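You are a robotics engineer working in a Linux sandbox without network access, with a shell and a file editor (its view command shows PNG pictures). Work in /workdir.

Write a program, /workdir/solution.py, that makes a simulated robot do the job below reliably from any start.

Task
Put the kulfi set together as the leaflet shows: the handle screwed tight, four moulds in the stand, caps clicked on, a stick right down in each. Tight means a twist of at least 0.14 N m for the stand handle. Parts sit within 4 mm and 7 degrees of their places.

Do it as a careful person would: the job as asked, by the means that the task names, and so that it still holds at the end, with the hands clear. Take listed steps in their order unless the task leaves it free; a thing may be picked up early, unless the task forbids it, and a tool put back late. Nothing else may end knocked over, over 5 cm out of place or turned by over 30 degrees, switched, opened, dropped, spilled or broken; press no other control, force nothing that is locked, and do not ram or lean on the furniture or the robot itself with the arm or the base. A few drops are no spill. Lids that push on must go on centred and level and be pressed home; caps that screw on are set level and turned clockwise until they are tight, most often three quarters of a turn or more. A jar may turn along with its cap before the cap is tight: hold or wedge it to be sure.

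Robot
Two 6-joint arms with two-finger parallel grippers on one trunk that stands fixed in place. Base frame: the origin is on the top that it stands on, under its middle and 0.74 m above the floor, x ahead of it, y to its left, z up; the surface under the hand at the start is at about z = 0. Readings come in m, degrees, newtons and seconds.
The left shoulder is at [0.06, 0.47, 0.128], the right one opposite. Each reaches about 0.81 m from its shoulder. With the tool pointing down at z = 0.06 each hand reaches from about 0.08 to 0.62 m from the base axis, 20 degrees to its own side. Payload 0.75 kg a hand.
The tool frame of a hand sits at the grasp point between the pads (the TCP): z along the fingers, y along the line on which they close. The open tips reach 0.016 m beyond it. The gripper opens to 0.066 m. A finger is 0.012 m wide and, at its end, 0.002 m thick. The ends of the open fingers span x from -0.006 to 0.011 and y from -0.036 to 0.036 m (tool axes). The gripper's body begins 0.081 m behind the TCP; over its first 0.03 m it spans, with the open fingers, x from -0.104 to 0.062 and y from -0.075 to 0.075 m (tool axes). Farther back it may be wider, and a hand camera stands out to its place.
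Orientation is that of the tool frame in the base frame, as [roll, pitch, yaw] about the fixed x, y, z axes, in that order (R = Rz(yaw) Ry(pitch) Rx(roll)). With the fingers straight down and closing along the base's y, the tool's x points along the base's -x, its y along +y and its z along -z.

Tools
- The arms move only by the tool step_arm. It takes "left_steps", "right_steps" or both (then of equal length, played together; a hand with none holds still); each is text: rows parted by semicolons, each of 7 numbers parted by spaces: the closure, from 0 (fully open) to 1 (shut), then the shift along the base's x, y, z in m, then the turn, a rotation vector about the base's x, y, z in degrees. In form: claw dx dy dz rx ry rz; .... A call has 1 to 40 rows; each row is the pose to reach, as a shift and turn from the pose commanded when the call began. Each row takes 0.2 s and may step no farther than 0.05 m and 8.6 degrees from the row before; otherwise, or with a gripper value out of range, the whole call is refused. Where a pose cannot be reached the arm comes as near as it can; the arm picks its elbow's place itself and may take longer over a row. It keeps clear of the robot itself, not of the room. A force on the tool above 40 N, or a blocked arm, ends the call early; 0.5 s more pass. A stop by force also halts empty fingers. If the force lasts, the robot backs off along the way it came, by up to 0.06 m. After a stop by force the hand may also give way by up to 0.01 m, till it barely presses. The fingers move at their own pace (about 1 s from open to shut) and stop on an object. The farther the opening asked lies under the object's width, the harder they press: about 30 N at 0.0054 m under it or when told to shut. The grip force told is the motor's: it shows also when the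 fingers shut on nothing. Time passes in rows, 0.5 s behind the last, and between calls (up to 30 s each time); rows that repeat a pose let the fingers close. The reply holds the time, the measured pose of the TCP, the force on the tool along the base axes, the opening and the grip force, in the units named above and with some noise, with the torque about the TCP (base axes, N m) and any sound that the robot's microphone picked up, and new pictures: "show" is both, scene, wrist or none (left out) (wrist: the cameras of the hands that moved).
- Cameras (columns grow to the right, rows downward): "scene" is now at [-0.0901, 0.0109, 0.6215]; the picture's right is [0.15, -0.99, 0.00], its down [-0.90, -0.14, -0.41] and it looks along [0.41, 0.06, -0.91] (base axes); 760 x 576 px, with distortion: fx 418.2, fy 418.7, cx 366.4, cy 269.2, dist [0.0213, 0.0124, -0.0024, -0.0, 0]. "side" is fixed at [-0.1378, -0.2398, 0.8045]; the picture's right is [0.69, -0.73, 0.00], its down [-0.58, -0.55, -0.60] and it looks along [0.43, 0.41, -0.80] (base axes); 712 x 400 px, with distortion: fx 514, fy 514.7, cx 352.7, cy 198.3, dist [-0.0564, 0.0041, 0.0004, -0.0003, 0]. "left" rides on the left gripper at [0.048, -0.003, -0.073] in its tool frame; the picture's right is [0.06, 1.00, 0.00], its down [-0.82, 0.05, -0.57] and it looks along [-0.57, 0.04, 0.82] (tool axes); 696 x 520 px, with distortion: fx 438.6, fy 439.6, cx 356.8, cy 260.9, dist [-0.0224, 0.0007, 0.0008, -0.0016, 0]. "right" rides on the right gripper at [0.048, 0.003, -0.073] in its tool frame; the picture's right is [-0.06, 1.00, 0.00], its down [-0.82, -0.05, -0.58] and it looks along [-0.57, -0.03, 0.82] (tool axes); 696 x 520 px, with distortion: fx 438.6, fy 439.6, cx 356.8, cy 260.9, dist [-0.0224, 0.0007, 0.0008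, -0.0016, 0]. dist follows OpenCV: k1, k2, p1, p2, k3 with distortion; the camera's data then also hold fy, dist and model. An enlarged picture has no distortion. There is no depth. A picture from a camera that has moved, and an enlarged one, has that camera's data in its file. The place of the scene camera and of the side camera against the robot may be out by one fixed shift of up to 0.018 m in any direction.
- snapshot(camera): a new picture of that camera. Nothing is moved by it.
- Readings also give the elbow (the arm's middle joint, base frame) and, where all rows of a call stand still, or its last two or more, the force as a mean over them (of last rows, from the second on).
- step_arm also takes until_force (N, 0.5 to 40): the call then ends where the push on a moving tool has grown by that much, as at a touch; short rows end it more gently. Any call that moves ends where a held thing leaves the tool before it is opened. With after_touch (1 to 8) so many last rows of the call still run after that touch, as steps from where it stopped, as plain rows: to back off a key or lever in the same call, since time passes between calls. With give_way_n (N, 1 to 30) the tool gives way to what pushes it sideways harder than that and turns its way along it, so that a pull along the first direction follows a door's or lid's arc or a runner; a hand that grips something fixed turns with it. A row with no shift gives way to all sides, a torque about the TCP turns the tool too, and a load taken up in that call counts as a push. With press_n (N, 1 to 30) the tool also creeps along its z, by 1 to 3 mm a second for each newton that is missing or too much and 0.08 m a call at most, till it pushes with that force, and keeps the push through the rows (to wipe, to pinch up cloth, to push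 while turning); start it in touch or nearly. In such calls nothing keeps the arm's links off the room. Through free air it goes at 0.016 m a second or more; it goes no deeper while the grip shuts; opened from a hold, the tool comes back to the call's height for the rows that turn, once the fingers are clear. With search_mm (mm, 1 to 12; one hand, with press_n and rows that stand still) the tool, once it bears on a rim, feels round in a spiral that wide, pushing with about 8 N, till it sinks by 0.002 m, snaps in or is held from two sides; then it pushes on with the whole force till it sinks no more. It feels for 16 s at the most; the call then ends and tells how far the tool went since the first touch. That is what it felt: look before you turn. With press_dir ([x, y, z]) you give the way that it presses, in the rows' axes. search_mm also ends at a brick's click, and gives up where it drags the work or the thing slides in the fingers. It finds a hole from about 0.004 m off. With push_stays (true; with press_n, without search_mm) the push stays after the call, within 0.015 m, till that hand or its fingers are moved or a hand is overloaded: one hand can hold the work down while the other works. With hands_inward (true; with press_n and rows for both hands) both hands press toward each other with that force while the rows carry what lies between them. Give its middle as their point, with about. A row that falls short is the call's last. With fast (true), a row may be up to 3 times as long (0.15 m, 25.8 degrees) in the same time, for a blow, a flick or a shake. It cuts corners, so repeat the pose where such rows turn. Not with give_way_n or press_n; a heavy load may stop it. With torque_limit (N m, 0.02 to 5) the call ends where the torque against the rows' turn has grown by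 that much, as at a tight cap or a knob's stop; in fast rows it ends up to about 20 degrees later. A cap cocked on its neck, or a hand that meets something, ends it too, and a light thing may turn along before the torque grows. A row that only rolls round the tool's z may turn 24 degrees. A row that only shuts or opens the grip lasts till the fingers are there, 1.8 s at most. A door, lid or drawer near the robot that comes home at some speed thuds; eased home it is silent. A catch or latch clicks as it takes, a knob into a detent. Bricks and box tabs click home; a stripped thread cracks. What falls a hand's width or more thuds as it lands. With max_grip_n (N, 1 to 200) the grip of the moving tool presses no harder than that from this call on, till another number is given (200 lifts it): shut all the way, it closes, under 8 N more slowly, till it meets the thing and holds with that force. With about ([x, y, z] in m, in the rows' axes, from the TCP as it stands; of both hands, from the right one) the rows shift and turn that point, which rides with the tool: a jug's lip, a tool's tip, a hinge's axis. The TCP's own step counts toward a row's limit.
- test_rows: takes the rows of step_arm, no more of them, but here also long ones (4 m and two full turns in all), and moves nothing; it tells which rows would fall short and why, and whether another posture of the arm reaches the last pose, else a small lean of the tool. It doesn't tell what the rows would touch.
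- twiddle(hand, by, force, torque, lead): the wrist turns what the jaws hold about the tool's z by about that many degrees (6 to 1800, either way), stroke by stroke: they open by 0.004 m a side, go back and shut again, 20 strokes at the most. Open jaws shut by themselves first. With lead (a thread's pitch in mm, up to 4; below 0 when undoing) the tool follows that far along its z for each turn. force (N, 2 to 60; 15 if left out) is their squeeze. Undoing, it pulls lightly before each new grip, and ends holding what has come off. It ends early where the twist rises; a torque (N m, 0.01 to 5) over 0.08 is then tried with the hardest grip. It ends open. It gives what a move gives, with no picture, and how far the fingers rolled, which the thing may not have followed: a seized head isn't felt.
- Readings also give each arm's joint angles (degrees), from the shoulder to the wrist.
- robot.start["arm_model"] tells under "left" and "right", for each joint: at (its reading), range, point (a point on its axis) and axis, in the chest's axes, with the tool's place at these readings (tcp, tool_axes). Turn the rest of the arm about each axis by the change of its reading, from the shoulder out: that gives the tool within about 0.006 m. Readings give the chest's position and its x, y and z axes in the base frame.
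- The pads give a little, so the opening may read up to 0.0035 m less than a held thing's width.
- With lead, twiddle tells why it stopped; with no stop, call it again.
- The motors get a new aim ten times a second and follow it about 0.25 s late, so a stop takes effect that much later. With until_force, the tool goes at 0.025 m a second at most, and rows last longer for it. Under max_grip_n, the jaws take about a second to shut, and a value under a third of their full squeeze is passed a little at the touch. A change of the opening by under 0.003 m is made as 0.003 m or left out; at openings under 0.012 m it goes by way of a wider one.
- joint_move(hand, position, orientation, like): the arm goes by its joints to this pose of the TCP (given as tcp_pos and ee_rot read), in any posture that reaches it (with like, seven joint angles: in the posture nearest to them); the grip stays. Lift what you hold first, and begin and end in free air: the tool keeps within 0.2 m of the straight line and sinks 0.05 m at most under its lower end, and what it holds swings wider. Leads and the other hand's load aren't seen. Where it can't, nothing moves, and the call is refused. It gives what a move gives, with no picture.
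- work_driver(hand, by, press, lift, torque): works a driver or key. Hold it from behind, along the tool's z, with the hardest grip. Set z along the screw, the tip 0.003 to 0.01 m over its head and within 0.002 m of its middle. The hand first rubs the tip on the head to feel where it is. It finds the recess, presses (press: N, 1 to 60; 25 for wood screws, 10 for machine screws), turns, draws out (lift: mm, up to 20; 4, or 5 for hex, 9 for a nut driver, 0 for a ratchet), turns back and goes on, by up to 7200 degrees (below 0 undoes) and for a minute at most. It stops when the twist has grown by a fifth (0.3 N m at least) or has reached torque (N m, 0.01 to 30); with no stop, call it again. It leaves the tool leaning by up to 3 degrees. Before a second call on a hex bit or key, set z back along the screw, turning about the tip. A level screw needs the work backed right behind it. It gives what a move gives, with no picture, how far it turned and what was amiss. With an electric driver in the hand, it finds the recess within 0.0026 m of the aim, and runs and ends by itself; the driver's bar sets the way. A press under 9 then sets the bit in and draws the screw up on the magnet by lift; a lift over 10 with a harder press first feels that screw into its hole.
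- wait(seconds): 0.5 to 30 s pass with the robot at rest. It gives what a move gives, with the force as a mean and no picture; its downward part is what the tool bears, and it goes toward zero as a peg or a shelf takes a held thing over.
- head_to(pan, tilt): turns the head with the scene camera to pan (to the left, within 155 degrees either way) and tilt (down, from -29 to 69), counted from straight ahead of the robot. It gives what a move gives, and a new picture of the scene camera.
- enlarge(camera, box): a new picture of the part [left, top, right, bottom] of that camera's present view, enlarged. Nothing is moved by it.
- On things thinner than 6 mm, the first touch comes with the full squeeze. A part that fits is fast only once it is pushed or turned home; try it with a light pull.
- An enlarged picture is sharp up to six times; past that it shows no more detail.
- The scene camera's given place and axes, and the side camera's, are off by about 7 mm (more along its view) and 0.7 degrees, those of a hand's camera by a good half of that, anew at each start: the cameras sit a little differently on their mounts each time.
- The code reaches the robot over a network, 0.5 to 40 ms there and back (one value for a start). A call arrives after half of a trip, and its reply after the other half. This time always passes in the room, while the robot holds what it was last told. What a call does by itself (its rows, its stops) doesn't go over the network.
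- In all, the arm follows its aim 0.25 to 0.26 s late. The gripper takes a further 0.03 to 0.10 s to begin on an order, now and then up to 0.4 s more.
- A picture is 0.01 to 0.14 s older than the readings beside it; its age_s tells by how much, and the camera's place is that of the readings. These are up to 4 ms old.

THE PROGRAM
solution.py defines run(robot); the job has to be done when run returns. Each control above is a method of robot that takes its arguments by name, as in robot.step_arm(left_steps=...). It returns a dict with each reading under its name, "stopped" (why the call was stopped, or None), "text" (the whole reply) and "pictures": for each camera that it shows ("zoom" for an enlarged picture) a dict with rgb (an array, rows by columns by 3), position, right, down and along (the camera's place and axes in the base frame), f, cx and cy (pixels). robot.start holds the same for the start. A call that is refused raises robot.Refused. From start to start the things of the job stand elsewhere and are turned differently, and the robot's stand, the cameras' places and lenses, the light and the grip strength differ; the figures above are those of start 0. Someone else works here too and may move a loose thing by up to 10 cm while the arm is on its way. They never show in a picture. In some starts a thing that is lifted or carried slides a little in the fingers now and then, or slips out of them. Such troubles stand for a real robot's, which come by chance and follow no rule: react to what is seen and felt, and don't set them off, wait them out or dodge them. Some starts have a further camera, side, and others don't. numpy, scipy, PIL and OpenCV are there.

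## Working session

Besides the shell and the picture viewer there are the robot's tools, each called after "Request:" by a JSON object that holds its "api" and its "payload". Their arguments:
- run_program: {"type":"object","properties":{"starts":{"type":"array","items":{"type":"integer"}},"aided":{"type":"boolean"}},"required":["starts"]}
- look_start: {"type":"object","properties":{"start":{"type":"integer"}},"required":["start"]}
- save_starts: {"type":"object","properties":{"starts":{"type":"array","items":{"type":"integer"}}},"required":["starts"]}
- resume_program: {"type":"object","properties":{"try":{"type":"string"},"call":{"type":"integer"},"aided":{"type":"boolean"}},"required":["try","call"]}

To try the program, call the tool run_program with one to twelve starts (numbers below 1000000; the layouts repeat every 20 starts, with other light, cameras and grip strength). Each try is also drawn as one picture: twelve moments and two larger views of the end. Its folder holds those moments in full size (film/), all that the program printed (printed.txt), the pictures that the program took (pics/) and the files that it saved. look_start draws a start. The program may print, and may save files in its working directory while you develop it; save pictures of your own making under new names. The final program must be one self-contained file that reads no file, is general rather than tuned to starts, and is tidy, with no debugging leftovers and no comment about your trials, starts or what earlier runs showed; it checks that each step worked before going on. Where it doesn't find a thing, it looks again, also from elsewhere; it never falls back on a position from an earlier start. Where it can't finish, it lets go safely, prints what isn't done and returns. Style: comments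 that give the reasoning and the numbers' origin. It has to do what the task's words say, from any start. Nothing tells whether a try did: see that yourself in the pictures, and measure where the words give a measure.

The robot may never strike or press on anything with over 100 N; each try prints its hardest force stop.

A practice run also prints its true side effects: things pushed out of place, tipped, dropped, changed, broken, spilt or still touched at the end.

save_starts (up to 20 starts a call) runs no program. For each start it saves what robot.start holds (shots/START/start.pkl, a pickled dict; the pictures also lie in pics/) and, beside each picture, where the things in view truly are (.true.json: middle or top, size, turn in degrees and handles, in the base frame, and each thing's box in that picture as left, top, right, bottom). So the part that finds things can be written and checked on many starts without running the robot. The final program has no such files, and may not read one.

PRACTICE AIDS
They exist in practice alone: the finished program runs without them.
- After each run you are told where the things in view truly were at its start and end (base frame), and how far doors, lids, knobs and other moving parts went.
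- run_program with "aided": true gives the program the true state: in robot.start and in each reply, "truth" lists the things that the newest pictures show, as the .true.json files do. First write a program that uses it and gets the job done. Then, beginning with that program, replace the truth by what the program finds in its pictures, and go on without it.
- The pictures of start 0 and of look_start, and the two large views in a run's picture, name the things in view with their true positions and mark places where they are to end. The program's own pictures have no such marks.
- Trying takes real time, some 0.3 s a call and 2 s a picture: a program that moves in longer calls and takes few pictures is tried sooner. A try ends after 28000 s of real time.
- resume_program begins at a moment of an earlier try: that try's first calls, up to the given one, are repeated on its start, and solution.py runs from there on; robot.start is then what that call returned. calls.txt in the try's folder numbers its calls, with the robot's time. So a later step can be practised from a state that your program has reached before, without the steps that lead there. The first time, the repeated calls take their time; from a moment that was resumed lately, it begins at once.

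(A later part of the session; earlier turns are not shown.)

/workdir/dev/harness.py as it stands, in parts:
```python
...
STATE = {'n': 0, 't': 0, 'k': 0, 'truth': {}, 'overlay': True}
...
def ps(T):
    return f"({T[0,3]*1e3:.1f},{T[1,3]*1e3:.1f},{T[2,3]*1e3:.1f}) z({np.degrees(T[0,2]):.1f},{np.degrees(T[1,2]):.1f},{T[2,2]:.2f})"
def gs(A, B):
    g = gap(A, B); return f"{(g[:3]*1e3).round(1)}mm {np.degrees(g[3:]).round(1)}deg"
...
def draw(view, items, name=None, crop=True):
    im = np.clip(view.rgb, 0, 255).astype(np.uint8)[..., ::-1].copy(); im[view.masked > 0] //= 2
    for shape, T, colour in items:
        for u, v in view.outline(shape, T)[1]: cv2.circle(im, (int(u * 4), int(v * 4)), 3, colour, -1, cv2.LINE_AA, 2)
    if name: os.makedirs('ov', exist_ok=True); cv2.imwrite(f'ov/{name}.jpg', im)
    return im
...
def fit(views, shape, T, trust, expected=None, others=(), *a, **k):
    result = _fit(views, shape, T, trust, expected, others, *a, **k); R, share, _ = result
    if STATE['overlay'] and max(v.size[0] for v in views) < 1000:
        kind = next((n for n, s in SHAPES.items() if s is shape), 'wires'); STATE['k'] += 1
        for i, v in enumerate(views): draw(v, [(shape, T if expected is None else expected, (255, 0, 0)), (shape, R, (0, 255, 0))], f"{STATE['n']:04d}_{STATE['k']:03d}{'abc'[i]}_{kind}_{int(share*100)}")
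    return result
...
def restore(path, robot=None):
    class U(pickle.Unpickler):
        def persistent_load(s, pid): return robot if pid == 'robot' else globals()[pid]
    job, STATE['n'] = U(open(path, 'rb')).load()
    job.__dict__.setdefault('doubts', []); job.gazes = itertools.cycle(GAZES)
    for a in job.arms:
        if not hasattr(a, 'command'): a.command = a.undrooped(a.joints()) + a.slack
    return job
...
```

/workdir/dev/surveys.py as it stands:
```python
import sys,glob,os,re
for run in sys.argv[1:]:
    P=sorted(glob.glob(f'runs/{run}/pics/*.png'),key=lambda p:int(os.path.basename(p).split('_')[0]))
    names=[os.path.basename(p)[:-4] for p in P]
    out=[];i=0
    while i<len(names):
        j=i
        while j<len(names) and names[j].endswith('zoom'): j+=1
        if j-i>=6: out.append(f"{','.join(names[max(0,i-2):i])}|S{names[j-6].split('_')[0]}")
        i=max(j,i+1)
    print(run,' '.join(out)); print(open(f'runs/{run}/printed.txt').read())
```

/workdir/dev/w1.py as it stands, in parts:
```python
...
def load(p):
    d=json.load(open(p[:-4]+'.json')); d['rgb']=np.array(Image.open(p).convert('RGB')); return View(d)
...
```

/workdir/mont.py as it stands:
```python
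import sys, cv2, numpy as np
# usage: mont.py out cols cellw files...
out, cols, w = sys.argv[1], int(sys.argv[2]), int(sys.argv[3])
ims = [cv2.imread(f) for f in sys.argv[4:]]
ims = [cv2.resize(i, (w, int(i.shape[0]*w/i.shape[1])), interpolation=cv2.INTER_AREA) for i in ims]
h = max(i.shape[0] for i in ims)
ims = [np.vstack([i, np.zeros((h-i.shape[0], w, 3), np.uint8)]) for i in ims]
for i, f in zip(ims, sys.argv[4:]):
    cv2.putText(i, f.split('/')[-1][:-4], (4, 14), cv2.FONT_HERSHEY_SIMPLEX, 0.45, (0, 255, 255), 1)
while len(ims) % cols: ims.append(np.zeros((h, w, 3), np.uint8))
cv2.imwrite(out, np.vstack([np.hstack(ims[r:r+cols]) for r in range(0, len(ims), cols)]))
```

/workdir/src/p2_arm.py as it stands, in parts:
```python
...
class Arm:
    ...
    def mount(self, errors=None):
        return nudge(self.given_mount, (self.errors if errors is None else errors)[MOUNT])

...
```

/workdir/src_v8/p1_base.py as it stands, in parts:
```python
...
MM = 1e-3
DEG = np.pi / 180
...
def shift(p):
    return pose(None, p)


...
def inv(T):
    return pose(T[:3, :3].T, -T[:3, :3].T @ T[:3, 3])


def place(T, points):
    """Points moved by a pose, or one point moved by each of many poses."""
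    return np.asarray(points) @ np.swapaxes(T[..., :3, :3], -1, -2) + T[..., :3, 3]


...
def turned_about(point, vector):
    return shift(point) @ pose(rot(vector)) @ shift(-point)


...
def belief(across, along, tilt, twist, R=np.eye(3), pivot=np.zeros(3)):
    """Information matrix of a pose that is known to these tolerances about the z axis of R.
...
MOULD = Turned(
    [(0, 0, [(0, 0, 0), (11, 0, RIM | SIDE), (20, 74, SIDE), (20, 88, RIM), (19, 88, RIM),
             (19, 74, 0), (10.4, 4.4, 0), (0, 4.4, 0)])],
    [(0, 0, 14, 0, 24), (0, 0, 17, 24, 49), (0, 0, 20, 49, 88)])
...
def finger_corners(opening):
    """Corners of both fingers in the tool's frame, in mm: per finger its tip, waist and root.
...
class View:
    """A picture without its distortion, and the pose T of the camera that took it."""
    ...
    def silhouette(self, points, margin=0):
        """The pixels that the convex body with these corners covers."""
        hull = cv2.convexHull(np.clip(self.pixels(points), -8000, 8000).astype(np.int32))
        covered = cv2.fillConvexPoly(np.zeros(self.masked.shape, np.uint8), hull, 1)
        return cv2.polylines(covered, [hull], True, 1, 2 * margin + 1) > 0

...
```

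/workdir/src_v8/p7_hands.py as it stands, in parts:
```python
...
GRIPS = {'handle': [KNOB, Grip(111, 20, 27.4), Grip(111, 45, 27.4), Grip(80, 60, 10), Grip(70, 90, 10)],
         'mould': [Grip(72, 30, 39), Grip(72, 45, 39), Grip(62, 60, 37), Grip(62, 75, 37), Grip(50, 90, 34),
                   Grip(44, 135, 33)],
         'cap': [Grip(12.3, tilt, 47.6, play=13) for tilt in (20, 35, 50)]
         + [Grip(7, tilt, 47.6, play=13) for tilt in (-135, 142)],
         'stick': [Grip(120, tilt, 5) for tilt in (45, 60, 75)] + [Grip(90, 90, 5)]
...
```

Request:
{"api": "run_program", "payload": {"starts": [440,441,442,443,444,445,446,447,448,454]}}

```text
start 440: the program ran to its end; ended at 1105 s after 716 calls; force stops 0; side effects: none; picture: runs/043_start440/film.png
truly, at the start (base frame, m): kulfi stand middle [0.313, 0.115, 0.032], turned -74.0 degrees; kulfi mould middle [0.246, 0.375, 0.03], turned -90.0 degrees; kulfi stick middle [0.215, -0.18, 0.072], turned -90.0 degrees; kulfi mould middle [0.246, 0.295, 0.03], turned -90.0 degrees; kulfi stick middle [0.259, -0.182, 0.072], turned -90.0 degrees; kulfi mould middle [0.374, 0.375, 0.03], turned -90.0 degrees; kulfi stick middle [0.303, -0.18, 0.072], turned -90.0 degrees; kulfi mould middle [0.374, 0.295, 0.03], turned -90.0 degrees; kulfi stick middle [0.35, -0.18, 0.072], turned -90.0 degrees; mould cap middle [0.217, -0.045, 0.015], turned -90.0 degrees; mould cap middle [0.279, -0.1, 0.015], turned -90.0 degrees; mould cap middle [0.341, -0.045, 0.015], turned -90.0 degrees; mould cap middle [0.403, -0.1, 0.015], turned -90.0 degrees; stand handle middle [0.408, -0.18, 0.065], turned -90.0 degrees; cap tray middle [0.31, -0.115, 0.018], turned -90.0 degrees; mould tray middle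 [0.31, 0.335, 0.013], turned -90.0 degrees
truly, at the end (base frame, m): kulfi stand middle [0.315, 0.115, 0.032], turned -114.0 degrees; kulfi mould middle [0.297, 0.163, 0.048], turned 156.0 degrees; kulfi stick middle [0.296, 0.163, 0.076], turned -35.0 degrees; kulfi mould middle [0.362, 0.134, 0.048], turned 156.0 degrees; kulfi stick middle [0.362, 0.135, 0.076], turned -90.0 degrees; kulfi mould middle [0.268, 0.097, 0.048], turned -89.0 degrees; kulfi stick middle [0.268, 0.097, 0.076], turned -164.0 degrees; kulfi mould middle [0.334, 0.067, 0.048], turned -45.0 degrees; kulfi stick middle [0.334, 0.067, 0.076], turned -92.0 degrees; mould cap middle [0.268, 0.097, 0.093], turned 52.0 degrees; mould cap middle [0.334, 0.067, 0.093], turned 26.0 degrees; mould cap middle [0.297, 0.163, 0.093], turned -123.0 degrees; mould cap middle [0.362, 0.134, 0.093], turned -173.0 degrees; stand handle middle [0.315, 0.115, 0.115], turned -94.0 degrees; mould tray middle [0.31, 0.335, 0.013], turned -90.0 degrees; roti cloth middle [0.156, 0.831, 0.013], its own corners [[0.08, 0.836, 0.001], [0.156, 0.878, 0.001], [0.282, 0.882, 0.001], [0.169, 0.78, 0.001]], 30% lying open

start 441: the program ran to its end; ended at 1171 s after 735 calls; force stops 0; side effects: none; picture: runs/043_start441/film.png
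truly, at the start (base frame, m): kulfi stand middle [0.315, 0.189, 0.032], turned -89.0 degrees; kulfi mould middle [0.246, 0.425, 0.03], turned -90.0 degrees; kulfi stick middle [0.212, -0.13, 0.072], turned -89.0 degrees; kulfi mould middle [0.246, 0.345, 0.03], turned -90.0 degrees; kulfi stick middle [0.256, -0.131, 0.072], turned -89.0 degrees; kulfi mould middle [0.374, 0.425, 0.03], turned -90.0 degrees; kulfi stick middle [0.3, -0.129, 0.072], turned -89.0 degrees; kulfi mould middle [0.374, 0.345, 0.03], turned -90.0 degrees; kulfi stick middle [0.347, -0.129, 0.072], turned -89.0 degrees; mould cap middle [0.212, 0.005, 0.015], turned -89.0 degrees; mould cap middle [0.275, -0.049, 0.015], turned -89.0 degrees; mould cap middle [0.336, 0.006, 0.015], turned -89.0 degrees; mould cap middle [0.399, -0.048, 0.015], turned -89.0 degrees; stand handle middle [0.405, -0.128, 0.065], turned -89.0 degrees; cap tray middle [0.306, -0.064, 0.018], turned -89.0 degrees; mould tray middle [0.31, 0.385, 0.013], turned -90.0 degrees
truly, at the end (base frame, m): kulfi stand middle [0.307, 0.195, 0.032], turned -114.0 degrees; kulfi mould middle [0.356, 0.213, 0.048], turned 155.0 degrees; kulfi stick middle [0.26, 0.177, 0.076], turned 26.0 degrees; kulfi mould middle [0.289, 0.241, 0.048], turned 165.0 degrees; kulfi stick middle [0.29, 0.242, 0.075], turned -135.0 degrees; kulfi mould middle [0.261, 0.177, 0.048], turned -72.0 degrees; kulfi stick middle [0.356, 0.213, 0.076], turned -142.0 degrees; kulfi mould middle [0.325, 0.147, 0.048], turned -44.0 degrees; kulfi stick middle [0.326, 0.147, 0.076], turned -53.0 degrees; mould cap middle [0.356, 0.213, 0.093], turned -83.0 degrees; mould cap middle [0.261, 0.177, 0.093], turned -31.0 degrees; mould cap middle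 [0.289, 0.241, 0.093], turned -82.0 degrees; mould cap middle [0.325, 0.147, 0.093], turned 18.0 degrees; stand handle middle [0.307, 0.195, 0.115], turned -124.0 degrees; mould tray middle [0.31, 0.385, 0.013], turned -90.0 degrees
Looking again: the fingers closed to 0 mm on the stick.

start 442: the program ran to its end; ended at 1470 s after 723 calls; force stops 0; side effects: none; picture: runs/043_start442/film.png
truly, at the start (base frame, m): kulfi stand middle [0.355, -0.046, 0.032], turned -87.0 degrees; kulfi mould middle [0.296, 0.225, 0.03], turned -90.0 degrees; kulfi stick middle [0.265, -0.33, 0.072], turned -90.0 degrees; kulfi mould middle [0.296, 0.145, 0.03], turned -90.0 degrees; kulfi stick middle [0.309, -0.332, 0.072], turned -90.0 degrees; kulfi mould middle [0.424, 0.225, 0.03], turned -90.0 degrees; kulfi stick middle [0.353, -0.33, 0.072], turned -90.0 degrees; kulfi mould middle [0.424, 0.145, 0.03], turned -90.0 degrees; kulfi stick middle [0.4, -0.33, 0.072], turned -90.0 degrees; mould cap middle [0.267, -0.195, 0.015], turned -90.0 degrees; mould cap middle [0.329, -0.25, 0.015], turned -90.0 degrees; mould cap middle [0.391, -0.195, 0.015], turned -90.0 degrees; mould cap middle [0.453, -0.25, 0.015], turned -90.0 degrees; stand handle middle [0.458, -0.33, 0.065], turned -90.0 degrees; cap tray middle [0.36, -0.265, 0.018], turned -90.0 degrees; mould tray middle [0.36, 0.185, 0.013], turned -90.0 degrees
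truly, at the end (base frame, m): kulfi stand middle [0.344, -0.046, 0.032], turned -96.0 degrees; kulfi mould middle [0.312, -0.005, 0.048], turned 164.0 degrees; kulfi stick middle [0.265, -0.33, 0.072], turned -90.0 degrees; kulfi mould middle [0.384, -0.013, 0.048], turned 168.0 degrees; kulfi stick middle [0.31, -0.332, 0.072], turned -90.0 degrees; kulfi mould middle [0.303, -0.077, 0.048], turned -96.0 degrees; kulfi stick middle [0.353, -0.33, 0.072], turned -90.0 degrees; kulfi mould middle [0.367, -0.057, 0.074], turned 16.0 degrees; kulfi stick middle [0.4, -0.33, 0.072], turned -90.0 degrees; mould cap middle [0.267, -0.195, 0.015], turned -90.0 degrees; mould cap middle [0.329, -0.25, 0.015], turned -90.0 degrees; mould cap middle [0.391, -0.195, 0.015], turned -90.0 degrees; mould cap middle [0.453, -0.25, 0.015], turned -90.0 degrees; stand handle middle [0.344, -0.046, 0.115], turned 50.0 degrees; roti cloth middle [0.206, 0.681, 0.013], its own corners [[0.13, 0.686, 0.001], [0.206, 0.728, 0.001], [0.332, 0.732, 0.001], [0.219, 0.63, 0.001]], 30% lying open; cap tray middle [0.36, -0.265, 0.018], turned -90.0 degrees
Looking again: the mould is not where it was.
Looking again: what looked like a mould is none.
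Looking again: what looked like a mould is none.
Looking again: what looked like a mould is none.
Looking again: the mould is not where it was.
Looking again: a mould is nowhere to be seen.
Looking again: what looked like a mould is none.
Looking again: what looked like a mould is none.
Looking again: what looked like a mould is none.
Looking again: what looked like a mould is none.
Looking again: what looked like a mould is none.
Not done: 1 x mould, 4 x cap, 4 x stick

start 443: the program ran to its end; ended at 1116 s after 721 calls; force stops 0; side effects: none; picture: runs/043_start443/film.png
truly, at the start (base frame, m): kulfi stand middle [0.301, 0.069, 0.032], turned -103.0 degrees; kulfi mould middle [0.246, 0.325, 0.03], turned -90.0 degrees; kulfi stick middle [0.215, -0.23, 0.072], turned -90.0 degrees; kulfi mould middle [0.246, 0.245, 0.03], turned -90.0 degrees; kulfi stick middle [0.259, -0.232, 0.072], turned -90.0 degrees; kulfi mould middle [0.374, 0.325, 0.03], turned -90.0 degrees; kulfi stick middle [0.303, -0.23, 0.072], turned -90.0 degrees; kulfi mould middle [0.374, 0.245, 0.03], turned -90.0 degrees; kulfi stick middle [0.35, -0.23, 0.072], turned -90.0 degrees; mould cap middle [0.217, -0.095, 0.015], turned -90.0 degrees; mould cap middle [0.279, -0.15, 0.015], turned -90.0 degrees; mould cap middle [0.341, -0.095, 0.015], turned -90.0 degrees; mould cap middle [0.403, -0.15, 0.015], turned -90.0 degrees; stand handle middle [0.408, -0.23, 0.065], turned -90.0 degrees; cap tray middle [0.31, -0.165, 0.018], turned -90.0 degrees; mould tray middle [0.31, 0.285, 0.013], turned -90.0 degrees
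truly, at the end (base frame, m): kulfi stand middle [0.299, 0.072, 0.032], turned -128.0 degrees; kulfi mould middle [0.249, 0.067, 0.048], turned -105.0 degrees; kulfi stick middle [0.293, 0.124, 0.076], turned -104.0 degrees; kulfi mould middle [0.293, 0.123, 0.048], turned 159.0 degrees; kulfi stick middle [0.35, 0.079, 0.076], turned 26.0 degrees; kulfi mould middle [0.351, 0.079, 0.048], turned 141.0 degrees; kulfi stick middle [0.249, 0.067, 0.076], turned -122.0 degrees; kulfi mould middle [0.305, 0.022, 0.048], turned -47.0 degrees; kulfi stick middle [0.305, 0.022, 0.076], turned -85.0 degrees; mould cap middle [0.293, 0.123, 0.093], turned -151.0 degrees; mould cap middle [0.249, 0.067, 0.093], turned -39.0 degrees; mould cap middle [0.351, 0.079, 0.093], turned -168.0 degrees; mould cap middle [0.305, 0.022, 0.093], turned 32.0 degrees; stand handle middle [0.299, 0.072, 0.115], turned 178.0 degrees; mould tray middle [0.31, 0.285, 0.013], turned -90.0 degrees; roti cloth middle [0.156, 0.781, 0.013], its own corners [[0.08, 0.786, 0.001], [0.156, 0.828, 0.001], [0.282, 0.832, 0.001], [0.169, 0.73, 0.001]], 30% lying open

start 444: the program ran to its end; ended at 1273 s after 798 calls; force stops 0; side effects: none; picture: runs/043_start444/film.png
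truly, at the start (base frame, m): kulfi stand middle [0.311, 0.063, 0.032], turned -169.0 degrees; kulfi mould middle [0.246, 0.325, 0.03], turned -90.0 degrees; kulfi stick middle [0.215, -0.23, 0.072], turned -90.0 degrees; kulfi mould middle [0.246, 0.245, 0.03], turned -90.0 degrees; kulfi stick middle [0.26, -0.232, 0.072], turned -90.0 degrees; kulfi mould middle [0.374, 0.325, 0.03], turned -90.0 degrees; kulfi stick middle [0.303, -0.23, 0.072], turned -90.0 degrees; kulfi mould middle [0.374, 0.245, 0.03], turned -90.0 degrees; kulfi stick middle [0.35, -0.23, 0.072], turned -90.0 degrees; mould cap middle [0.217, -0.095, 0.015], turned -90.0 degrees; mould cap middle [0.279, -0.15, 0.015], turned -90.0 degrees; mould cap middle [0.341, -0.095, 0.015], turned -90.0 degrees; mould cap middle [0.403, -0.15, 0.015], turned -90.0 degrees; stand handle middle [0.408, -0.23, 0.065], turned -90.0 degrees; cap tray middle [0.31, -0.165, 0.018], turned -90.0 degrees; mould tray middle [0.31, 0.285, 0.013], turned -90.0 degrees
truly, at the end (base frame, m): kulfi stand middle [0.264, 0.073, 0.032], turned 120.0 degrees; kulfi mould middle [0.278, 0.122, 0.048], turned 148.0 degrees; kulfi stick middle [0.278, 0.122, 0.076], turned -117.0 degrees; kulfi mould middle [0.215, 0.086, 0.048], turned -111.0 degrees; kulfi stick middle [0.313, 0.059, 0.076], turned -113.0 degrees; kulfi mould middle [0.313, 0.059, 0.048], turned 129.0 degrees; kulfi stick middle [0.215, 0.086, 0.076], turned -111.0 degrees; kulfi mould middle [0.25, 0.024, 0.048], turned 23.0 degrees; kulfi stick middle [0.251, 0.024, 0.076], turned -64.0 degrees; mould cap middle [0.215, 0.086, 0.093], turned -60.0 degrees; mould cap middle [0.25, 0.024, 0.093], turned 19.0 degrees; mould cap middle [0.278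, 0.122, 0.093], turned -111.0 degrees; mould cap middle [0.313, 0.059, 0.093], turned 59.0 degrees; stand handle middle [0.264, 0.073, 0.115], turned -155.0 degrees; mould tray middle [0.31, 0.285, 0.013], turned -90.0 degrees; roti cloth middle [0.156, 0.781, 0.013], its own corners [[0.08, 0.786, 0.001], [0.156, 0.828, 0.001], [0.282, 0.832, 0.001], [0.169, 0.731, 0.001]], 30% lying open
Looking again: the left hand does not see the stand.

start 445: the program ran to its end; ended at 1135 s after 742 calls; force stops 0; side effects: none; picture: runs/043_start445/film.png
truly, at the start (base frame, m): kulfi stand middle [0.358, 0.186, 0.032], turned -89.0 degrees; kulfi mould middle [0.296, 0.425, 0.03], turned -90.0 degrees; kulfi stick middle [0.265, -0.13, 0.072], turned -90.0 degrees; kulfi mould middle [0.296, 0.345, 0.03], turned -90.0 degrees; kulfi stick middle [0.309, -0.132, 0.072], turned -90.0 degrees; kulfi mould middle [0.424, 0.425, 0.03], turned -90.0 degrees; kulfi stick middle [0.353, -0.13, 0.072], turned -90.0 degrees; kulfi mould middle [0.424, 0.345, 0.03], turned -90.0 degrees; kulfi stick middle [0.4, -0.13, 0.072], turned -90.0 degrees; mould cap middle [0.267, 0.005, 0.015], turned -90.0 degrees; mould cap middle [0.329, -0.05, 0.015], turned -90.0 degrees; mould cap middle [0.391, 0.005, 0.015], turned -90.0 degrees; mould cap middle [0.453, -0.05, 0.015], turned -90.0 degrees; stand handle middle [0.458, -0.13, 0.065], turned -90.0 degrees; cap tray middle [0.36, -0.065, 0.018], turned -90.0 degrees; kulfi leaflet middle [0.627, 0.051, 0.133], turned -91.0 degrees
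truly, at the end (base frame, m): kulfi stand middle [0.344, 0.193, 0.032], turned -112.0 degrees; kulfi mould middle [0.39, 0.214, 0.048], turned 166.0 degrees; kulfi stick middle [0.296, 0.173, 0.076], turned -40.0 degrees; kulfi mould middle [0.323, 0.241, 0.048], turned 158.0 degrees; kulfi stick middle [0.323, 0.241, 0.076], turned -141.0 degrees; kulfi mould middle [0.297, 0.173, 0.048], turned -80.0 degrees; kulfi stick middle [0.389, 0.214, 0.076], turned -158.0 degrees; kulfi mould middle [0.364, 0.146, 0.048], turned -40.0 degrees; kulfi stick middle [0.364, 0.145, 0.076], turned -90.0 degrees; mould cap middle [0.297, 0.173, 0.093], turned 64.0 degrees; mould cap middle [0.39, 0.214, 0.093], turned -164.0 degrees; mould cap middle [0.323, 0.241, 0.093], turned -101.0 degrees; mould cap middle [0.364, 0.146, 0.093], turned 12.0 degrees; stand handle middle [0.344, 0.193, 0.115], turned -32.0 degrees; mould tray middle [0.36, 0.385, 0.013], turned -90.0 degrees

start 446: the program ran to its end; ended at 1119 s after 726 calls; force stops 0; side effects: none; picture: runs/043_start446/film.png
truly, at the start (base frame, m): kulfi stand middle [0.32, 0.051, 0.032], turned -95.0 degrees; kulfi mould middle [0.246, 0.325, 0.03], turned -90.0 degrees; kulfi stick middle [0.215, -0.23, 0.072], turned -90.0 degrees; kulfi mould middle [0.246, 0.245, 0.03], turned -90.0 degrees; kulfi stick middle [0.26, -0.232, 0.072], turned -90.0 degrees; kulfi mould middle [0.374, 0.325, 0.03], turned -90.0 degrees; kulfi stick middle [0.303, -0.23, 0.072], turned -90.0 degrees; kulfi mould middle [0.374, 0.245, 0.03], turned -90.0 degrees; kulfi stick middle [0.35, -0.23, 0.072], turned -90.0 degrees; mould cap middle [0.217, -0.095, 0.015], turned -90.0 degrees; mould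 cap middle [0.279, -0.15, 0.015], turned -90.0 degrees; mould cap middle [0.341, -0.095, 0.015], turned -90.0 degrees; mould cap middle [0.403, -0.15, 0.015], turned -90.0 degrees; stand handle middle [0.408, -0.23, 0.065], turned -90.0 degrees; mould tray middle [0.31, 0.285, 0.013], turned -90.0 degrees; cap tray middle [0.31, -0.165, 0.018], turned -90.0 degrees
truly, at the end (base frame, m): kulfi stand middle [0.322, 0.051, 0.032], turned -117.0 degrees; kulfi mould middle [0.307, 0.099, 0.048], turned 151.0 degrees; kulfi stick middle [0.37, 0.066, 0.076], turned -107.0 degrees; kulfi mould middle [0.275, 0.035, 0.048], turned -116.0 degrees; kulfi stick middle [0.307, 0.099, 0.076], turned -180.0 degrees; kulfi mould middle [0.37, 0.066, 0.048], turned 151.0 degrees; kulfi stick middle [0.275, 0.035, 0.076], turned -97.0 degrees; kulfi mould middle [0.337, 0.002, 0.048], turned -2.0 degrees; kulfi stick middle [0.337, 0.001, 0.076], turned -80.0 degrees; mould cap middle [0.307, 0.099, 0.093], turned -148.0 degrees; mould cap middle [0.337, 0.002, 0.093], turned 44.0 degrees; mould cap middle [0.275, 0.035, 0.093], turned 173.0 degrees; mould cap middle [0.371, 0.066, 0.094], turned 51.0 degrees; stand handle middle [0.322, 0.051, 0.115], turned 53.0 degrees; mould tray middle [0.31, 0.285, 0.013], turned -90.0 degrees; roti cloth middle [0.156, 0.781, 0.013], its own corners [[0.08, 0.786, 0.001], [0.156, 0.828, 0.001], [0.282, 0.832, 0.001], [0.169, 0.731, 0.001]], 30% lying open

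start 447: the program ran to its end; ended at 1146 s after 731 calls; force stops 0; side effects: none; picture: runs/043_start447/film.png
truly, at the start (base frame, m): kulfi stand middle [0.366, 0.058, 0.032], turned -99.0 degrees; kulfi mould middle [0.296, 0.325, 0.03], turned -90.0 degrees; kulfi stick middle [0.265, -0.23, 0.072], turned -90.0 degrees; kulfi mould middle [0.296, 0.245, 0.03], turned -90.0 degrees; kulfi stick middle [0.31, -0.232, 0.072], turned -90.0 degrees; kulfi mould middle [0.424, 0.325, 0.03], turned -90.0 degrees; kulfi stick middle [0.353, -0.23, 0.072], turned -90.0 degrees; kulfi mould middle [0.424, 0.245, 0.03], turned -90.0 degrees; kulfi stick middle [0.4, -0.23, 0.072], turned -90.0 degrees; mould cap middle [0.267, -0.095, 0.015], turned -90.0 degrees; mould cap middle [0.329, -0.15, 0.015], turned -90.0 degrees; mould cap middle [0.391, -0.095, 0.015], turned -90.0 degrees; mould cap middle [0.453, -0.15, 0.015], turned -90.0 degrees; stand handle middle [0.458, -0.23, 0.065], turned -90.0 degrees; cap tray middle [0.36, -0.165, 0.018], turned -90.0 degrees; mould tray middle [0.36, 0.285, 0.013], turned -90.0 degrees
truly, at the end (base frame, m): kulfi stand middle [0.364, 0.064, 0.032], turned -121.0 degrees; kulfi mould middle [0.351, 0.114, 0.048], turned 160.0 degrees; kulfi stick middle [0.351, 0.114, 0.076], turned -97.0 degrees; kulfi mould middle [0.315, 0.052, 0.048], turned -101.0 degrees; kulfi stick middle [0.413, 0.078, 0.076], turned -102.0 degrees; kulfi mould middle [0.413, 0.078, 0.048], turned 149.0 degrees; kulfi stick middle [0.315, 0.051, 0.076], turned -160.0 degrees; kulfi mould middle [0.376, 0.015, 0.048], turned 25.0 degrees; kulfi stick middle [0.376, 0.015, 0.076], turned -80.0 degrees;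 mould cap middle [0.351, 0.114, 0.093], turned -144.0 degrees; mould cap middle [0.376, 0.015, 0.093], turned 40.0 degrees; mould cap middle [0.413, 0.078, 0.093], turned 159.0 degrees; mould cap middle [0.315, 0.052, 0.093], turned -42.0 degrees; stand handle middle [0.364, 0.064, 0.115], turned -10.0 degrees; mould tray middle [0.36, 0.285, 0.013], turned -90.0 degrees; roti cloth middle [0.206, 0.781, 0.013], its own corners [[0.13, 0.786, 0.001], [0.206, 0.828, 0.001], [0.332, 0.832, 0.001], [0.219, 0.731, 0.001]], 30% lying open

start 448: the program ran to its end; ended at 1188 s after 747 calls; force stops 0; side effects: none; picture: runs/043_start448/film.png
truly, at the start (base frame, m): kulfi stand middle [0.26, 0.037, 0.032], turned -90.0 degrees; kulfi mould middle [0.196, 0.275, 0.03], turned -90.0 degrees; kulfi stick middle [0.159, -0.291, 0.072], turned -86.0 degrees; kulfi mould middle [0.196, 0.195, 0.03], turned -90.0 degrees; kulfi stick middle [0.203, -0.289, 0.072], turned -85.0 degrees; kulfi mould middle [0.324, 0.275, 0.03], turned -90.0 degrees; kulfi stick middle [0.246, -0.284, 0.072], turned -86.0 degrees; kulfi mould middle [0.324, 0.195, 0.03], turned -90.0 degrees; kulfi stick middle [0.293, -0.28, 0.072], turned -86.0 degrees; mould cap middle [0.15, -0.156, 0.015], turned -86.0 degrees; mould cap middle [0.216, -0.206, 0.015], turned -86.0 degrees; mould cap middle [0.274, -0.146, 0.015], turned -86.0 degrees; mould cap middle [0.34, -0.196, 0.015], turned -86.0 degrees; stand handle middle [0.351, -0.275, 0.065], turned -86.0 degrees; kulfi leaflet middle [0.513, -0.124, 0.133], turned -91.0 degrees; cap tray middle [0.248, -0.218, 0.018], turned -86.0 degrees
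truly, at the end (base frame, m): kulfi stand middle [0.26, 0.044, 0.032], turned -114.0 degrees; kulfi mould middle [0.307, 0.064, 0.048], turned 159.0 degrees; kulfi stick middle [0.241, 0.092, 0.076], turned -107.0 degrees; kulfi mould middle [0.212, 0.026, 0.048], turned -135.0 degrees; kulfi stick middle [0.307, 0.063, 0.076], turned 56.0 degrees; kulfi mould middle [0.24, 0.091, 0.048], turned -104.0 degrees; kulfi stick middle [0.213, 0.025, 0.076], turned -105.0 degrees; kulfi mould middle [0.279, -0.003, 0.048], turned 63.0 degrees; kulfi stick middle [0.279, -0.004, 0.076], turned -66.0 degrees; mould cap middle [0.307, 0.064, 0.093], turned -89.0 degrees; mould cap middle [0.212, 0.026, 0.093], turned -21.0 degrees; mould cap middle [0.279, -0.003, 0.093], turned -118.0 degrees; mould cap middle [0.24, 0.091, 0.093], turned -151.0 degrees; stand handle middle [0.26, 0.044, 0.115], turned -82.0 degrees; roti cloth middle [0.106, 0.731, 0.013], its own corners [[0.03, 0.736, 0.001], [0.106, 0.778, 0.001], [0.232, 0.782, 0.001], [0.119, 0.68, 0.001]], 30% lying open; cap tray middle [0.248, -0.218, 0.018], turned -86.0 degrees
Looking again: the mould sits askew.

start 454: the program ran to its end; ended at 1096 s after 706 calls; force stops 0; side effects: none; picture: runs/043_start454/film.png
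truly, at the start (base frame, m): kulfi stand middle [0.316, 0.169, 0.032], turned -89.0 degrees; kulfi mould middle [0.246, 0.425, 0.03], turned -90.0 degrees; kulfi stick middle [0.215, -0.13, 0.072], turned -90.0 degrees; kulfi mould middle [0.246, 0.345, 0.03], turned -90.0 degrees; kulfi stick middle [0.259, -0.132, 0.072], turned -90.0 degrees; kulfi mould middle [0.374, 0.425, 0.03], turned -90.0 degrees; kulfi stick middle [0.303, -0.13, 0.072], turned -90.0 degrees; kulfi mould middle [0.374, 0.345, 0.03], turned -90.0 degrees; kulfi stick middle [0.35, -0.13, 0.072], turned -90.0 degrees; mould cap middle [0.217, 0.005, 0.015], turned -90.0 degrees; mould cap middle [0.279, -0.05, 0.015], turned -90.0 degrees; mould cap middle [0.341, 0.005, 0.015], turned -90.0 degrees; mould cap middle [0.403, -0.05, 0.015], turned -90.0 degrees; stand handle middle [0.408, -0.13, 0.065], turned -90.0 degrees; cap tray middle [0.31, -0.065, 0.018], turned -90.0 degrees; kulfi leaflet middle [0.558, 0.054, 0.133], turned -90.0 degrees
truly, at the end (base frame, m): kulfi stand middle [0.305, 0.172, 0.032], turned -113.0 degrees; kulfi mould middle [0.353, 0.192, 0.048], turned 156.0 degrees; kulfi stick middle [0.257, 0.153, 0.076], turned 15.0 degrees; kulfi mould middle [0.286, 0.22, 0.048], turned 167.0 degrees; kulfi stick middle [0.286, 0.22, 0.076], turned -133.0 degrees; kulfi mould middle [0.258, 0.152, 0.048], turned -82.0 degrees; kulfi stick middle [0.353, 0.192, 0.076], turned -97.0 degrees; kulfi mould middle [0.324, 0.124, 0.048], turned -46.0 degrees; kulfi stick middle [0.324, 0.124, 0.076], turned -87.0 degrees; mould cap middle [0.353, 0.192, 0.093], turned -83.0 degrees; mould cap middle [0.258, 0.152, 0.093], turned -40.0 degrees; mould cap middle [0.286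, 0.22, 0.093], turned -74.0 degrees; mould cap middle [0.324, 0.124, 0.093], turned 18.0 degrees; stand handle middle [0.305, 0.172, 0.115], turned 156.0 degrees; mould tray middle [0.31, 0.385, 0.013], turned -90.0 degrees
```

```bash
cd /workdir; python3 dev/surveys.py 043_start442 037_start402| grep -v Looking; P=runs/043_start442/pics; ls $P | grep png | sed -n '58,125p' | tr '\n' ' '
```

```text
043_start442 000_side,006_scene|S008 067_right,071_right|S077 224_right,244_right|S248 415_zoom,430_right|S433 470_right,474_right|S478 516_right,521_right|S524 549_right,553_right|S557 581_right,588_left|S591 667_left,671_left|S674 683_left,687_left|S690 712_left,717_left|S720 729_right,734_right|S737 746_right,750_right|S753
Not done: 1 x mould, 4 x cap, 4 x stick

037_start402 000_side,007_scene|S009 068_right,071_right|S077 213_right,234_right|S239 343_left,351_left|S355 386_zoom,396_right|S399 536_right,544_right|S547 555_right,558_right|S562 570_right,573_right|S576 585_right,588_right|S591 599_right,602_right|S606 627_right,630_right|S634 651_right,655_right|S658 719_left,722_left|S725 742_left,746_left|S749 757_right,760_right|S764
Not done: 1 x mould, 1 x cap, 4 x stick

273_left.png 274_zoom.png 288_left.png 293_left.png 296_left.png 304_left.png 308_left.png 309_zoom.png 323_left.png 328_left.png 331_left.png 341_left.png 344_left.png 345_zoom.png 362_left.png 367_left.png 370_left.png 378_left.png 381_left.png 393_left.png 399_right.png 403_right.png 411_right.png 414_right.png 415_zoom.png 430_right.png 433_zoom.png 434_zoom.png 435_zoom.png 436_zoom.png 437_zoom.png 438_zoom.png 442_left.png 449_right.png 453_right.png 457_right.png 464_left.png 470_right.png 474_right.png 478_zoom.png 479_zoom.png 480_zoom.png 481_zoom.png 482_zoom.png 483_zoom.png 487_left.png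 493_right.png 498_right.png 503_right.png 509_left.png 516_right.png 521_right.png 524_zoom.png 525_zoom.png 526_zoom.png 527_zoom.png 528_zoom.png 529_zoom.png 534_left.png 540_right.png 544_right.png 549_right.png 553_right.png 557_zoom.png 558_zoom.png 559_zoom.png 560_zoom.png 561_zoom.png 
```

View /workdir/runs/043_start442/film.png

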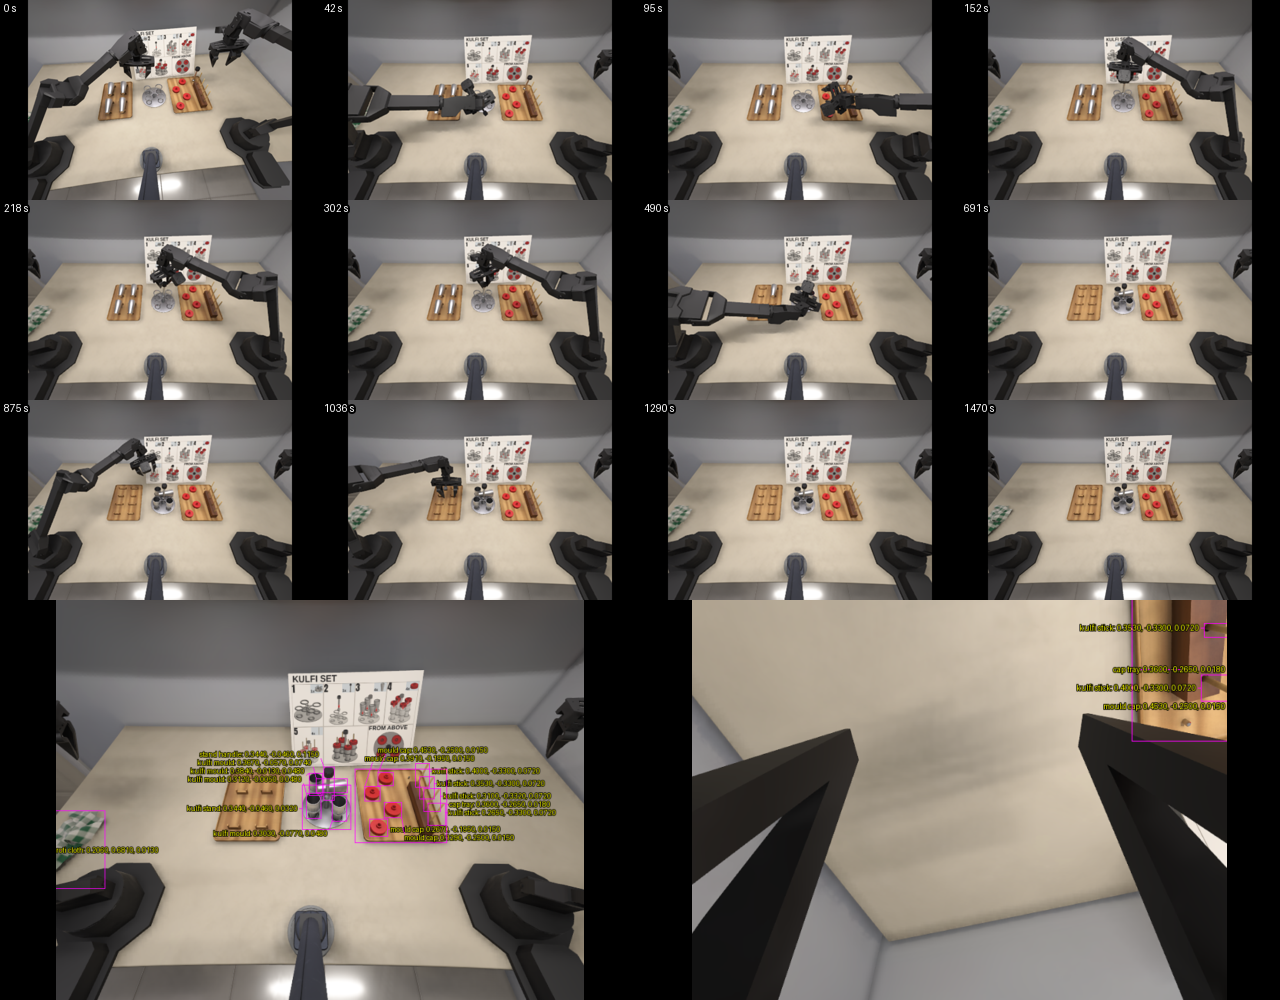

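```bash
cd /workdir && P=runs/043_start442/pics; python3 mont.py m.png 4 490 $P/{378_left,381_left,393_left,399_right,403_right,411_right,414_right,415_zoom,430_right,435_zoom,449_right,453_right}.png; sed -n 378,400p runs/043_start442/calls.txt | tr '\n' ';'
```

```text
378 609.0 s step_arm;379 610.6 s step_arm;380 612.1 s step_arm;381 613.7 s step_arm;382 614.8 s step_arm;383 615.7 s step_arm;384 617.1 s step_arm;385 619.2 s step_arm;386 620.2 s wait;387 620.3 s snapshot;388 626.0 s step_arm;389 626.8 s joint_move;390 626.8 s enlarge;391 626.9 s enlarge;392 627.0 s enlarge;393 627.1 s enlarge;394 627.1 s enlarge;395 627.2 s enlarge;396 640.6 s step_arm;397 641.9 s step_arm;398 642.9 s wait;399 643.0 s snapshot;400 652.7 s step_arm;
```

View /workdir/m.png

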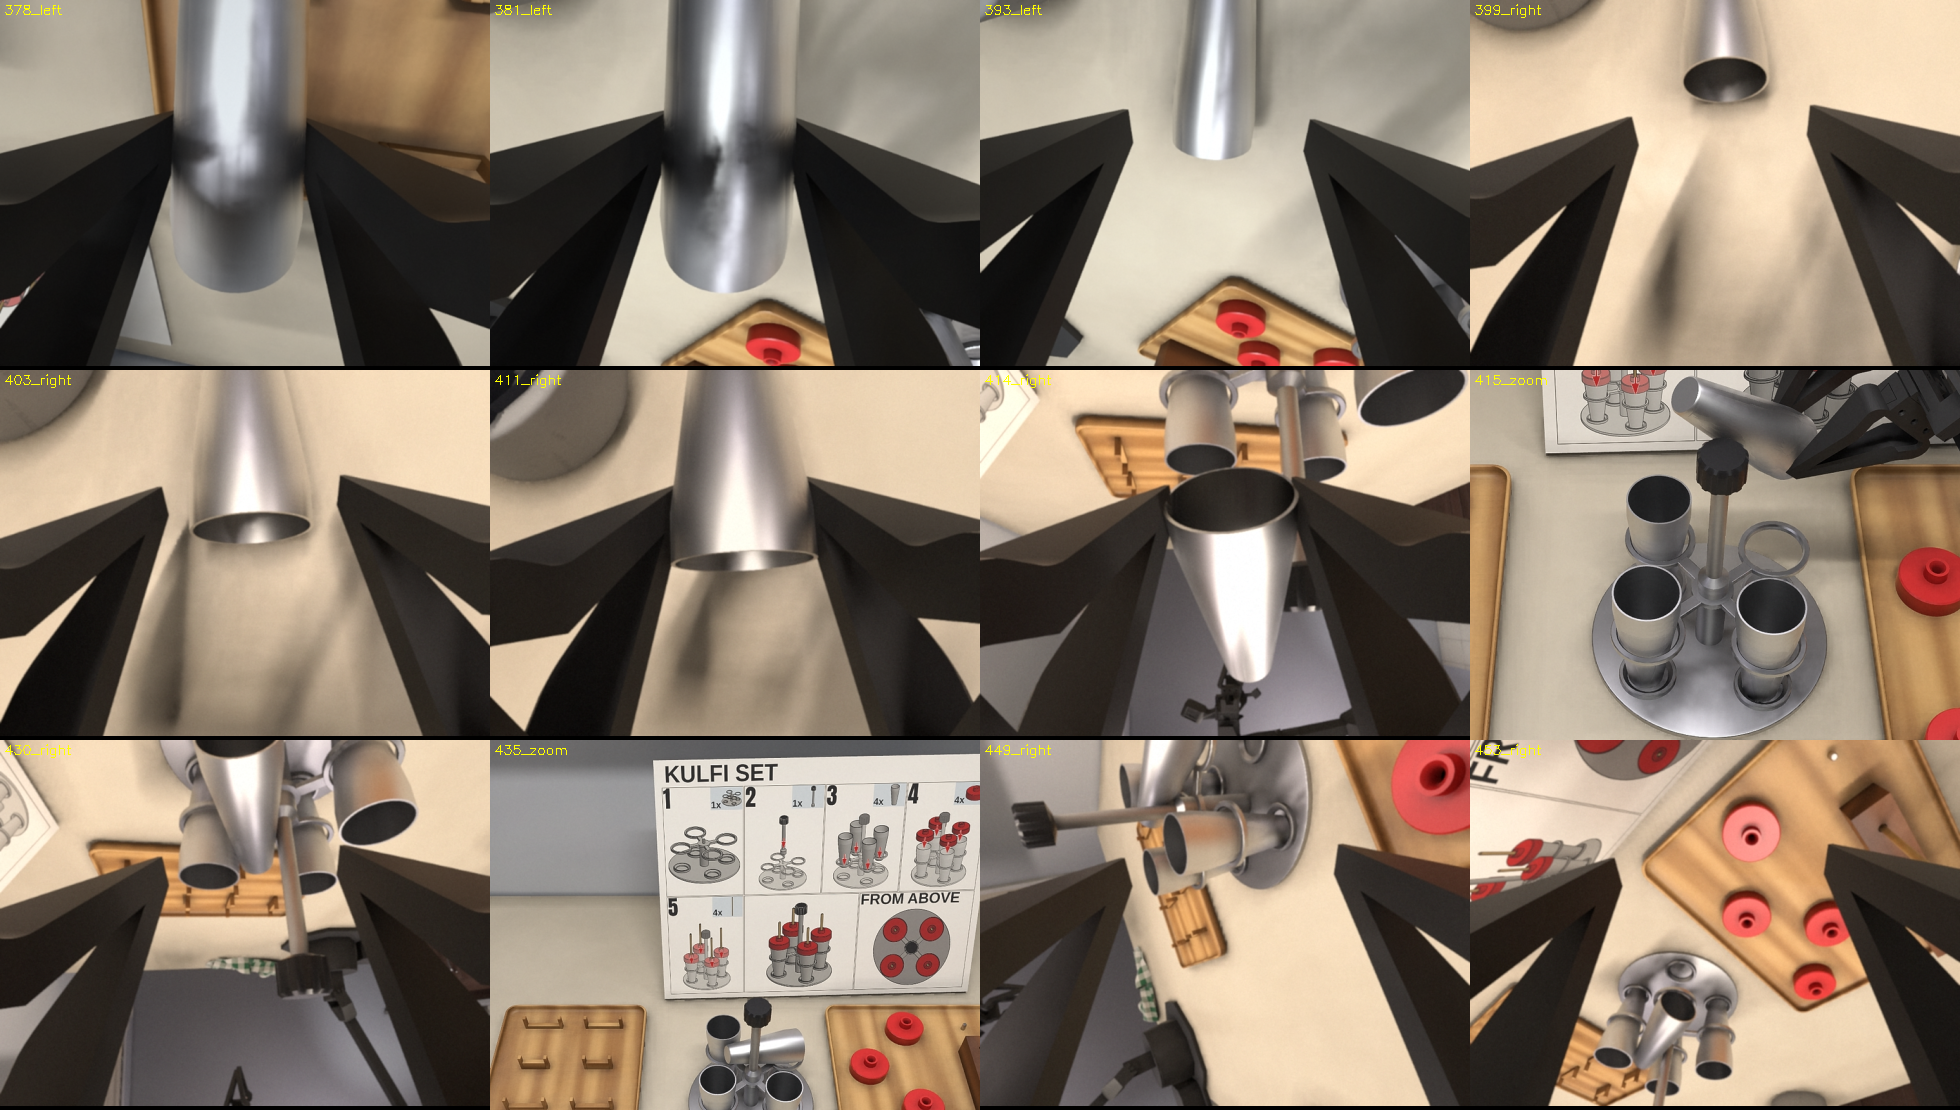

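```bash
cd /workdir && cat > dev/inh.py <<'E'
import sys,os,glob,json; os.chdir('/tmp'); sys.path.insert(0,'/workdir/dev')
from harness import *
import harness
from PIL import Image
STATE['overlay']=False
job=restore('/workdir/dev/ck402.pkl'); room=job.room
for a in job.arms: a.errors*=0
def pic(p):
    d=json.load(open(p[:-4]+'.json')); d['rgb']=np.array(Image.open(p).convert('RGB')); return d
def hand_view(p,opening):
    arm=job.arms[p.endswith('right.png')]; view=View(pic(p)); tool=view.T@inv(arm.mount())
    for finger in finger_corners(opening): view.masked|=view.silhouette(place(tool,finger*MM),6)
    return view,tool
def trust_of(tool,T,grip): return belief(3*MM,2*MM,1*DEG,5*DEG,tool[:3,[2,0,1]],place(tool,grip.pad)-T[:3,3])
E
cat > /tmp/i.py <<'E'
exec(open('/workdir/dev/inh.py').read())
P='/workdir/runs/043_start442/pics/'
view,tool=hand_view(P+'411_right.png',0.038); print('tool',ps(tool))
res=[]
for g in GRIPS['mould']:
    T=tool@g.in_hand; f=fit([view],MOULD,T,trust_of(tool,T,g),blurs=(12,8,6,4,3,2,1.5)); res.append((f.share,g,f.T))
    print(round(np.degrees(np.arccos(-g.in_hand[2,2]))),round(f.share,2),f.count,gs(g.in_hand,inv(tool)@f.T),ps(f.T))
_,g,T=max(res,key=first); inh=inv(tool)@T; ims=[draw(view,[(MOULD,tool@g.in_hand,(255,0,0)),(MOULD,T,(0,255,0))])]
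view,tool=hand_view(P+'414_right.png',0.038); print('tool',ps(tool))
expected=tool@inh; pad=place(tool,g.pad); trust=belief(3*MM,0.7*MM,1*DEG,5*DEG,tool[:3,[2,0,1]],pad-expected[:3,3])
for wide in ((),(12,8,6,4)):
    f=fit([view],MOULD,expected,trust,blurs=(*wide,3,2,1.5)); print('plain',round(f.share,2),f.count)
out=[]
for turn in range(-182,181,14):
    fs=[fit([view],MOULD,turned_about(pad,turn*DEG*tool[:3,1])@shift(d*MM*expected[:3,2])@expected,trust,blurs=(8,6,4,3,2,1.5)) for d in range(-28,15,7)]
    b=max(fs,key=second); out.append((turn,b)); print(turn,[f'{f.share:.2f}/{f.count}' for f in fs])
b=max(out,key=lambda o:o[1].share)[1]; n=max([o for o in out if abs(o[0])<=70],key=lambda o:o[1].share)[1]
ims.append(draw(view,[(MOULD,expected,(255,0,0)),(MOULD,b.T,(0,255,0)),(MOULD,n.T,(0,0,255))])); cv2.imwrite('/workdir/m.png',np.hstack(ims)); print(ps(b.T))
E
python3 /tmp/i.py
```

```text
tool (138.3,-25.6,67.2) z(-17.2,31.1,-0.78)
30 0.73 235 [ 16.1  -2.2 -10.1]mm [ 0.6 15.2 -0.4]deg (98.0,46.2,54.1) z(27.1,-50.1,0.11)
45 0.78 229 [ 4.1 -0.9 -2.3]mm [ 0.4  0.7 -0.4]deg (99.3,46.8,58.7) z(27.0,-50.2,0.10)
60 0.44 125 [ 0.3 -0.1  0.2]mm [-0.4 -2.7  0.7]deg (105.6,37.0,71.8) z(25.6,-50.9,-0.10)
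75 0.33 132 [-0.1  0.4  1.8]mm [-0.  -3.   0.1]deg (107.9,34.1,85.8) z(24.4,-47.9,-0.35)
90 0.35 160 [0.5 0.6 1.1]mm [ 0.  -2.8 -0.1]deg (116.5,18.6,93.2) z(21.1,-41.6,-0.58)
135 0.39 136 [-1.6  0.5  2.1]mm [-0.1  5.3 -0.1]deg (132.9,-12.5,103.8) z(-0.3,-1.7,-1.00)
tool (393.8,-92.5,155.2) z(-9.4,41.0,-0.68)
plain 0.28 231
plain 0.42 222
-182 ['0.22/120', '0.33/132', '0.22/131', '0.40/146', '0.32/174', '0.35/194', '0.38/226']
-168 ['0.20/253', '0.33/131', '0.23/150', '0.39/169', '0.37/193', '0.35/214', '0.42/242']
-154 ['0.35/254', '0.34/263', '0.36/263', '0.42/321', '0.47/316', '0.43/198', '0.43/219']
-140 ['0.43/300', '0.34/286', '0.45/256', '0.55/265', '0.50/324', '0.43/325', '0.37/339']
-126 ['0.41/265', '0.36/242', '0.58/233', '0.66/248', '0.42/302', '0.42/327', '0.46/348']
-112 ['0.34/214', '0.42/197', '0.41/210', '0.48/244', '0.49/256', '0.36/309', '0.42/346']
-98 ['0.36/156', '0.36/169', '0.35/181', '0.35/198', '0.40/223', '0.42/252', '0.46/267']
-84 ['0.34/152', '0.37/145', '0.36/146', '0.37/155', '0.36/163', '0.36/177', '0.42/196']
-70 ['0.42/152', '0.40/145', '0.35/146', '0.38/153', '0.40/156', '0.38/164', '0.36/175']
-56 ['0.38/165', '0.39/153', '0.34/154', '0.37/159', '0.38/159', '0.37/160', '0.39/167']
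-42 ['0.45/218', '0.45/214', '0.36/208', '0.40/208', '0.44/201', '0.41/194', '0.32/203']
-28 ['0.49/236', '0.48/238', '0.36/228', '0.41/216', '0.30/220', '0.34/228', '0.39/237']
-14 ['0.41/258', '0.57/238', '0.70/218', '0.31/216', '0.39/228', '0.31/240', '0.30/258']
0 ['0.44/239', '0.50/219', '0.52/200', '0.43/216', '0.32/229', '0.32/252', '0.50/122']
14 ['0.54/223', '0.49/227', '0.66/205', '0.66/203', '0.47/108', '0.43/114', '0.45/135']
28 ['0.56/92', '0.45/94', '0.65/98', '0.52/107', '0.49/112', '0.48/126', '0.42/143']
42 ['0.34/105', '0.61/106', '0.41/111', '0.51/118', '0.53/126', '0.42/135', '0.46/142']
56 ['0.55/116', '0.39/119', '0.42/124', '0.44/126', '0.45/130', '0.54/134', '0.49/144']
70 ['0.41/125', '0.45/131', '0.44/133', '0.47/133', '0.47/133', '0.47/132', '0.43/130']
84 ['0.45/141', '0.43/136', '0.43/134', '0.46/127', '0.47/121', '0.47/121', '0.41/149']
98 ['0.41/104', '0.00/0', '0.00/0', '0.28/52', '0.35/67', '0.37/71', '0.44/87']
112 ['0.41/66', '0.72/62', '0.74/60', '0.65/19', '0.67/19', '0.41/54', '0.39/60']
126 ['0.76/47', '0.65/46', '0.57/47', '0.43/49', '0.39/63', '0.33/114', '0.30/144']
140 ['0.16/45', '0.78/45', '0.48/68', '0.33/103', '0.32/126', '0.33/146', '0.32/185']
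154 ['0.29/88', '0.17/100', '0.44/108', '0.28/137', '0.31/154', '0.29/171', '0.32/203']
168 ['0.34/99', '0.19/118', '0.41/134', '0.40/144', '0.31/169', '0.35/184', '0.32/200']
(407.9,-151.7,222.7) z(-9.0,34.6,-0.78)
```

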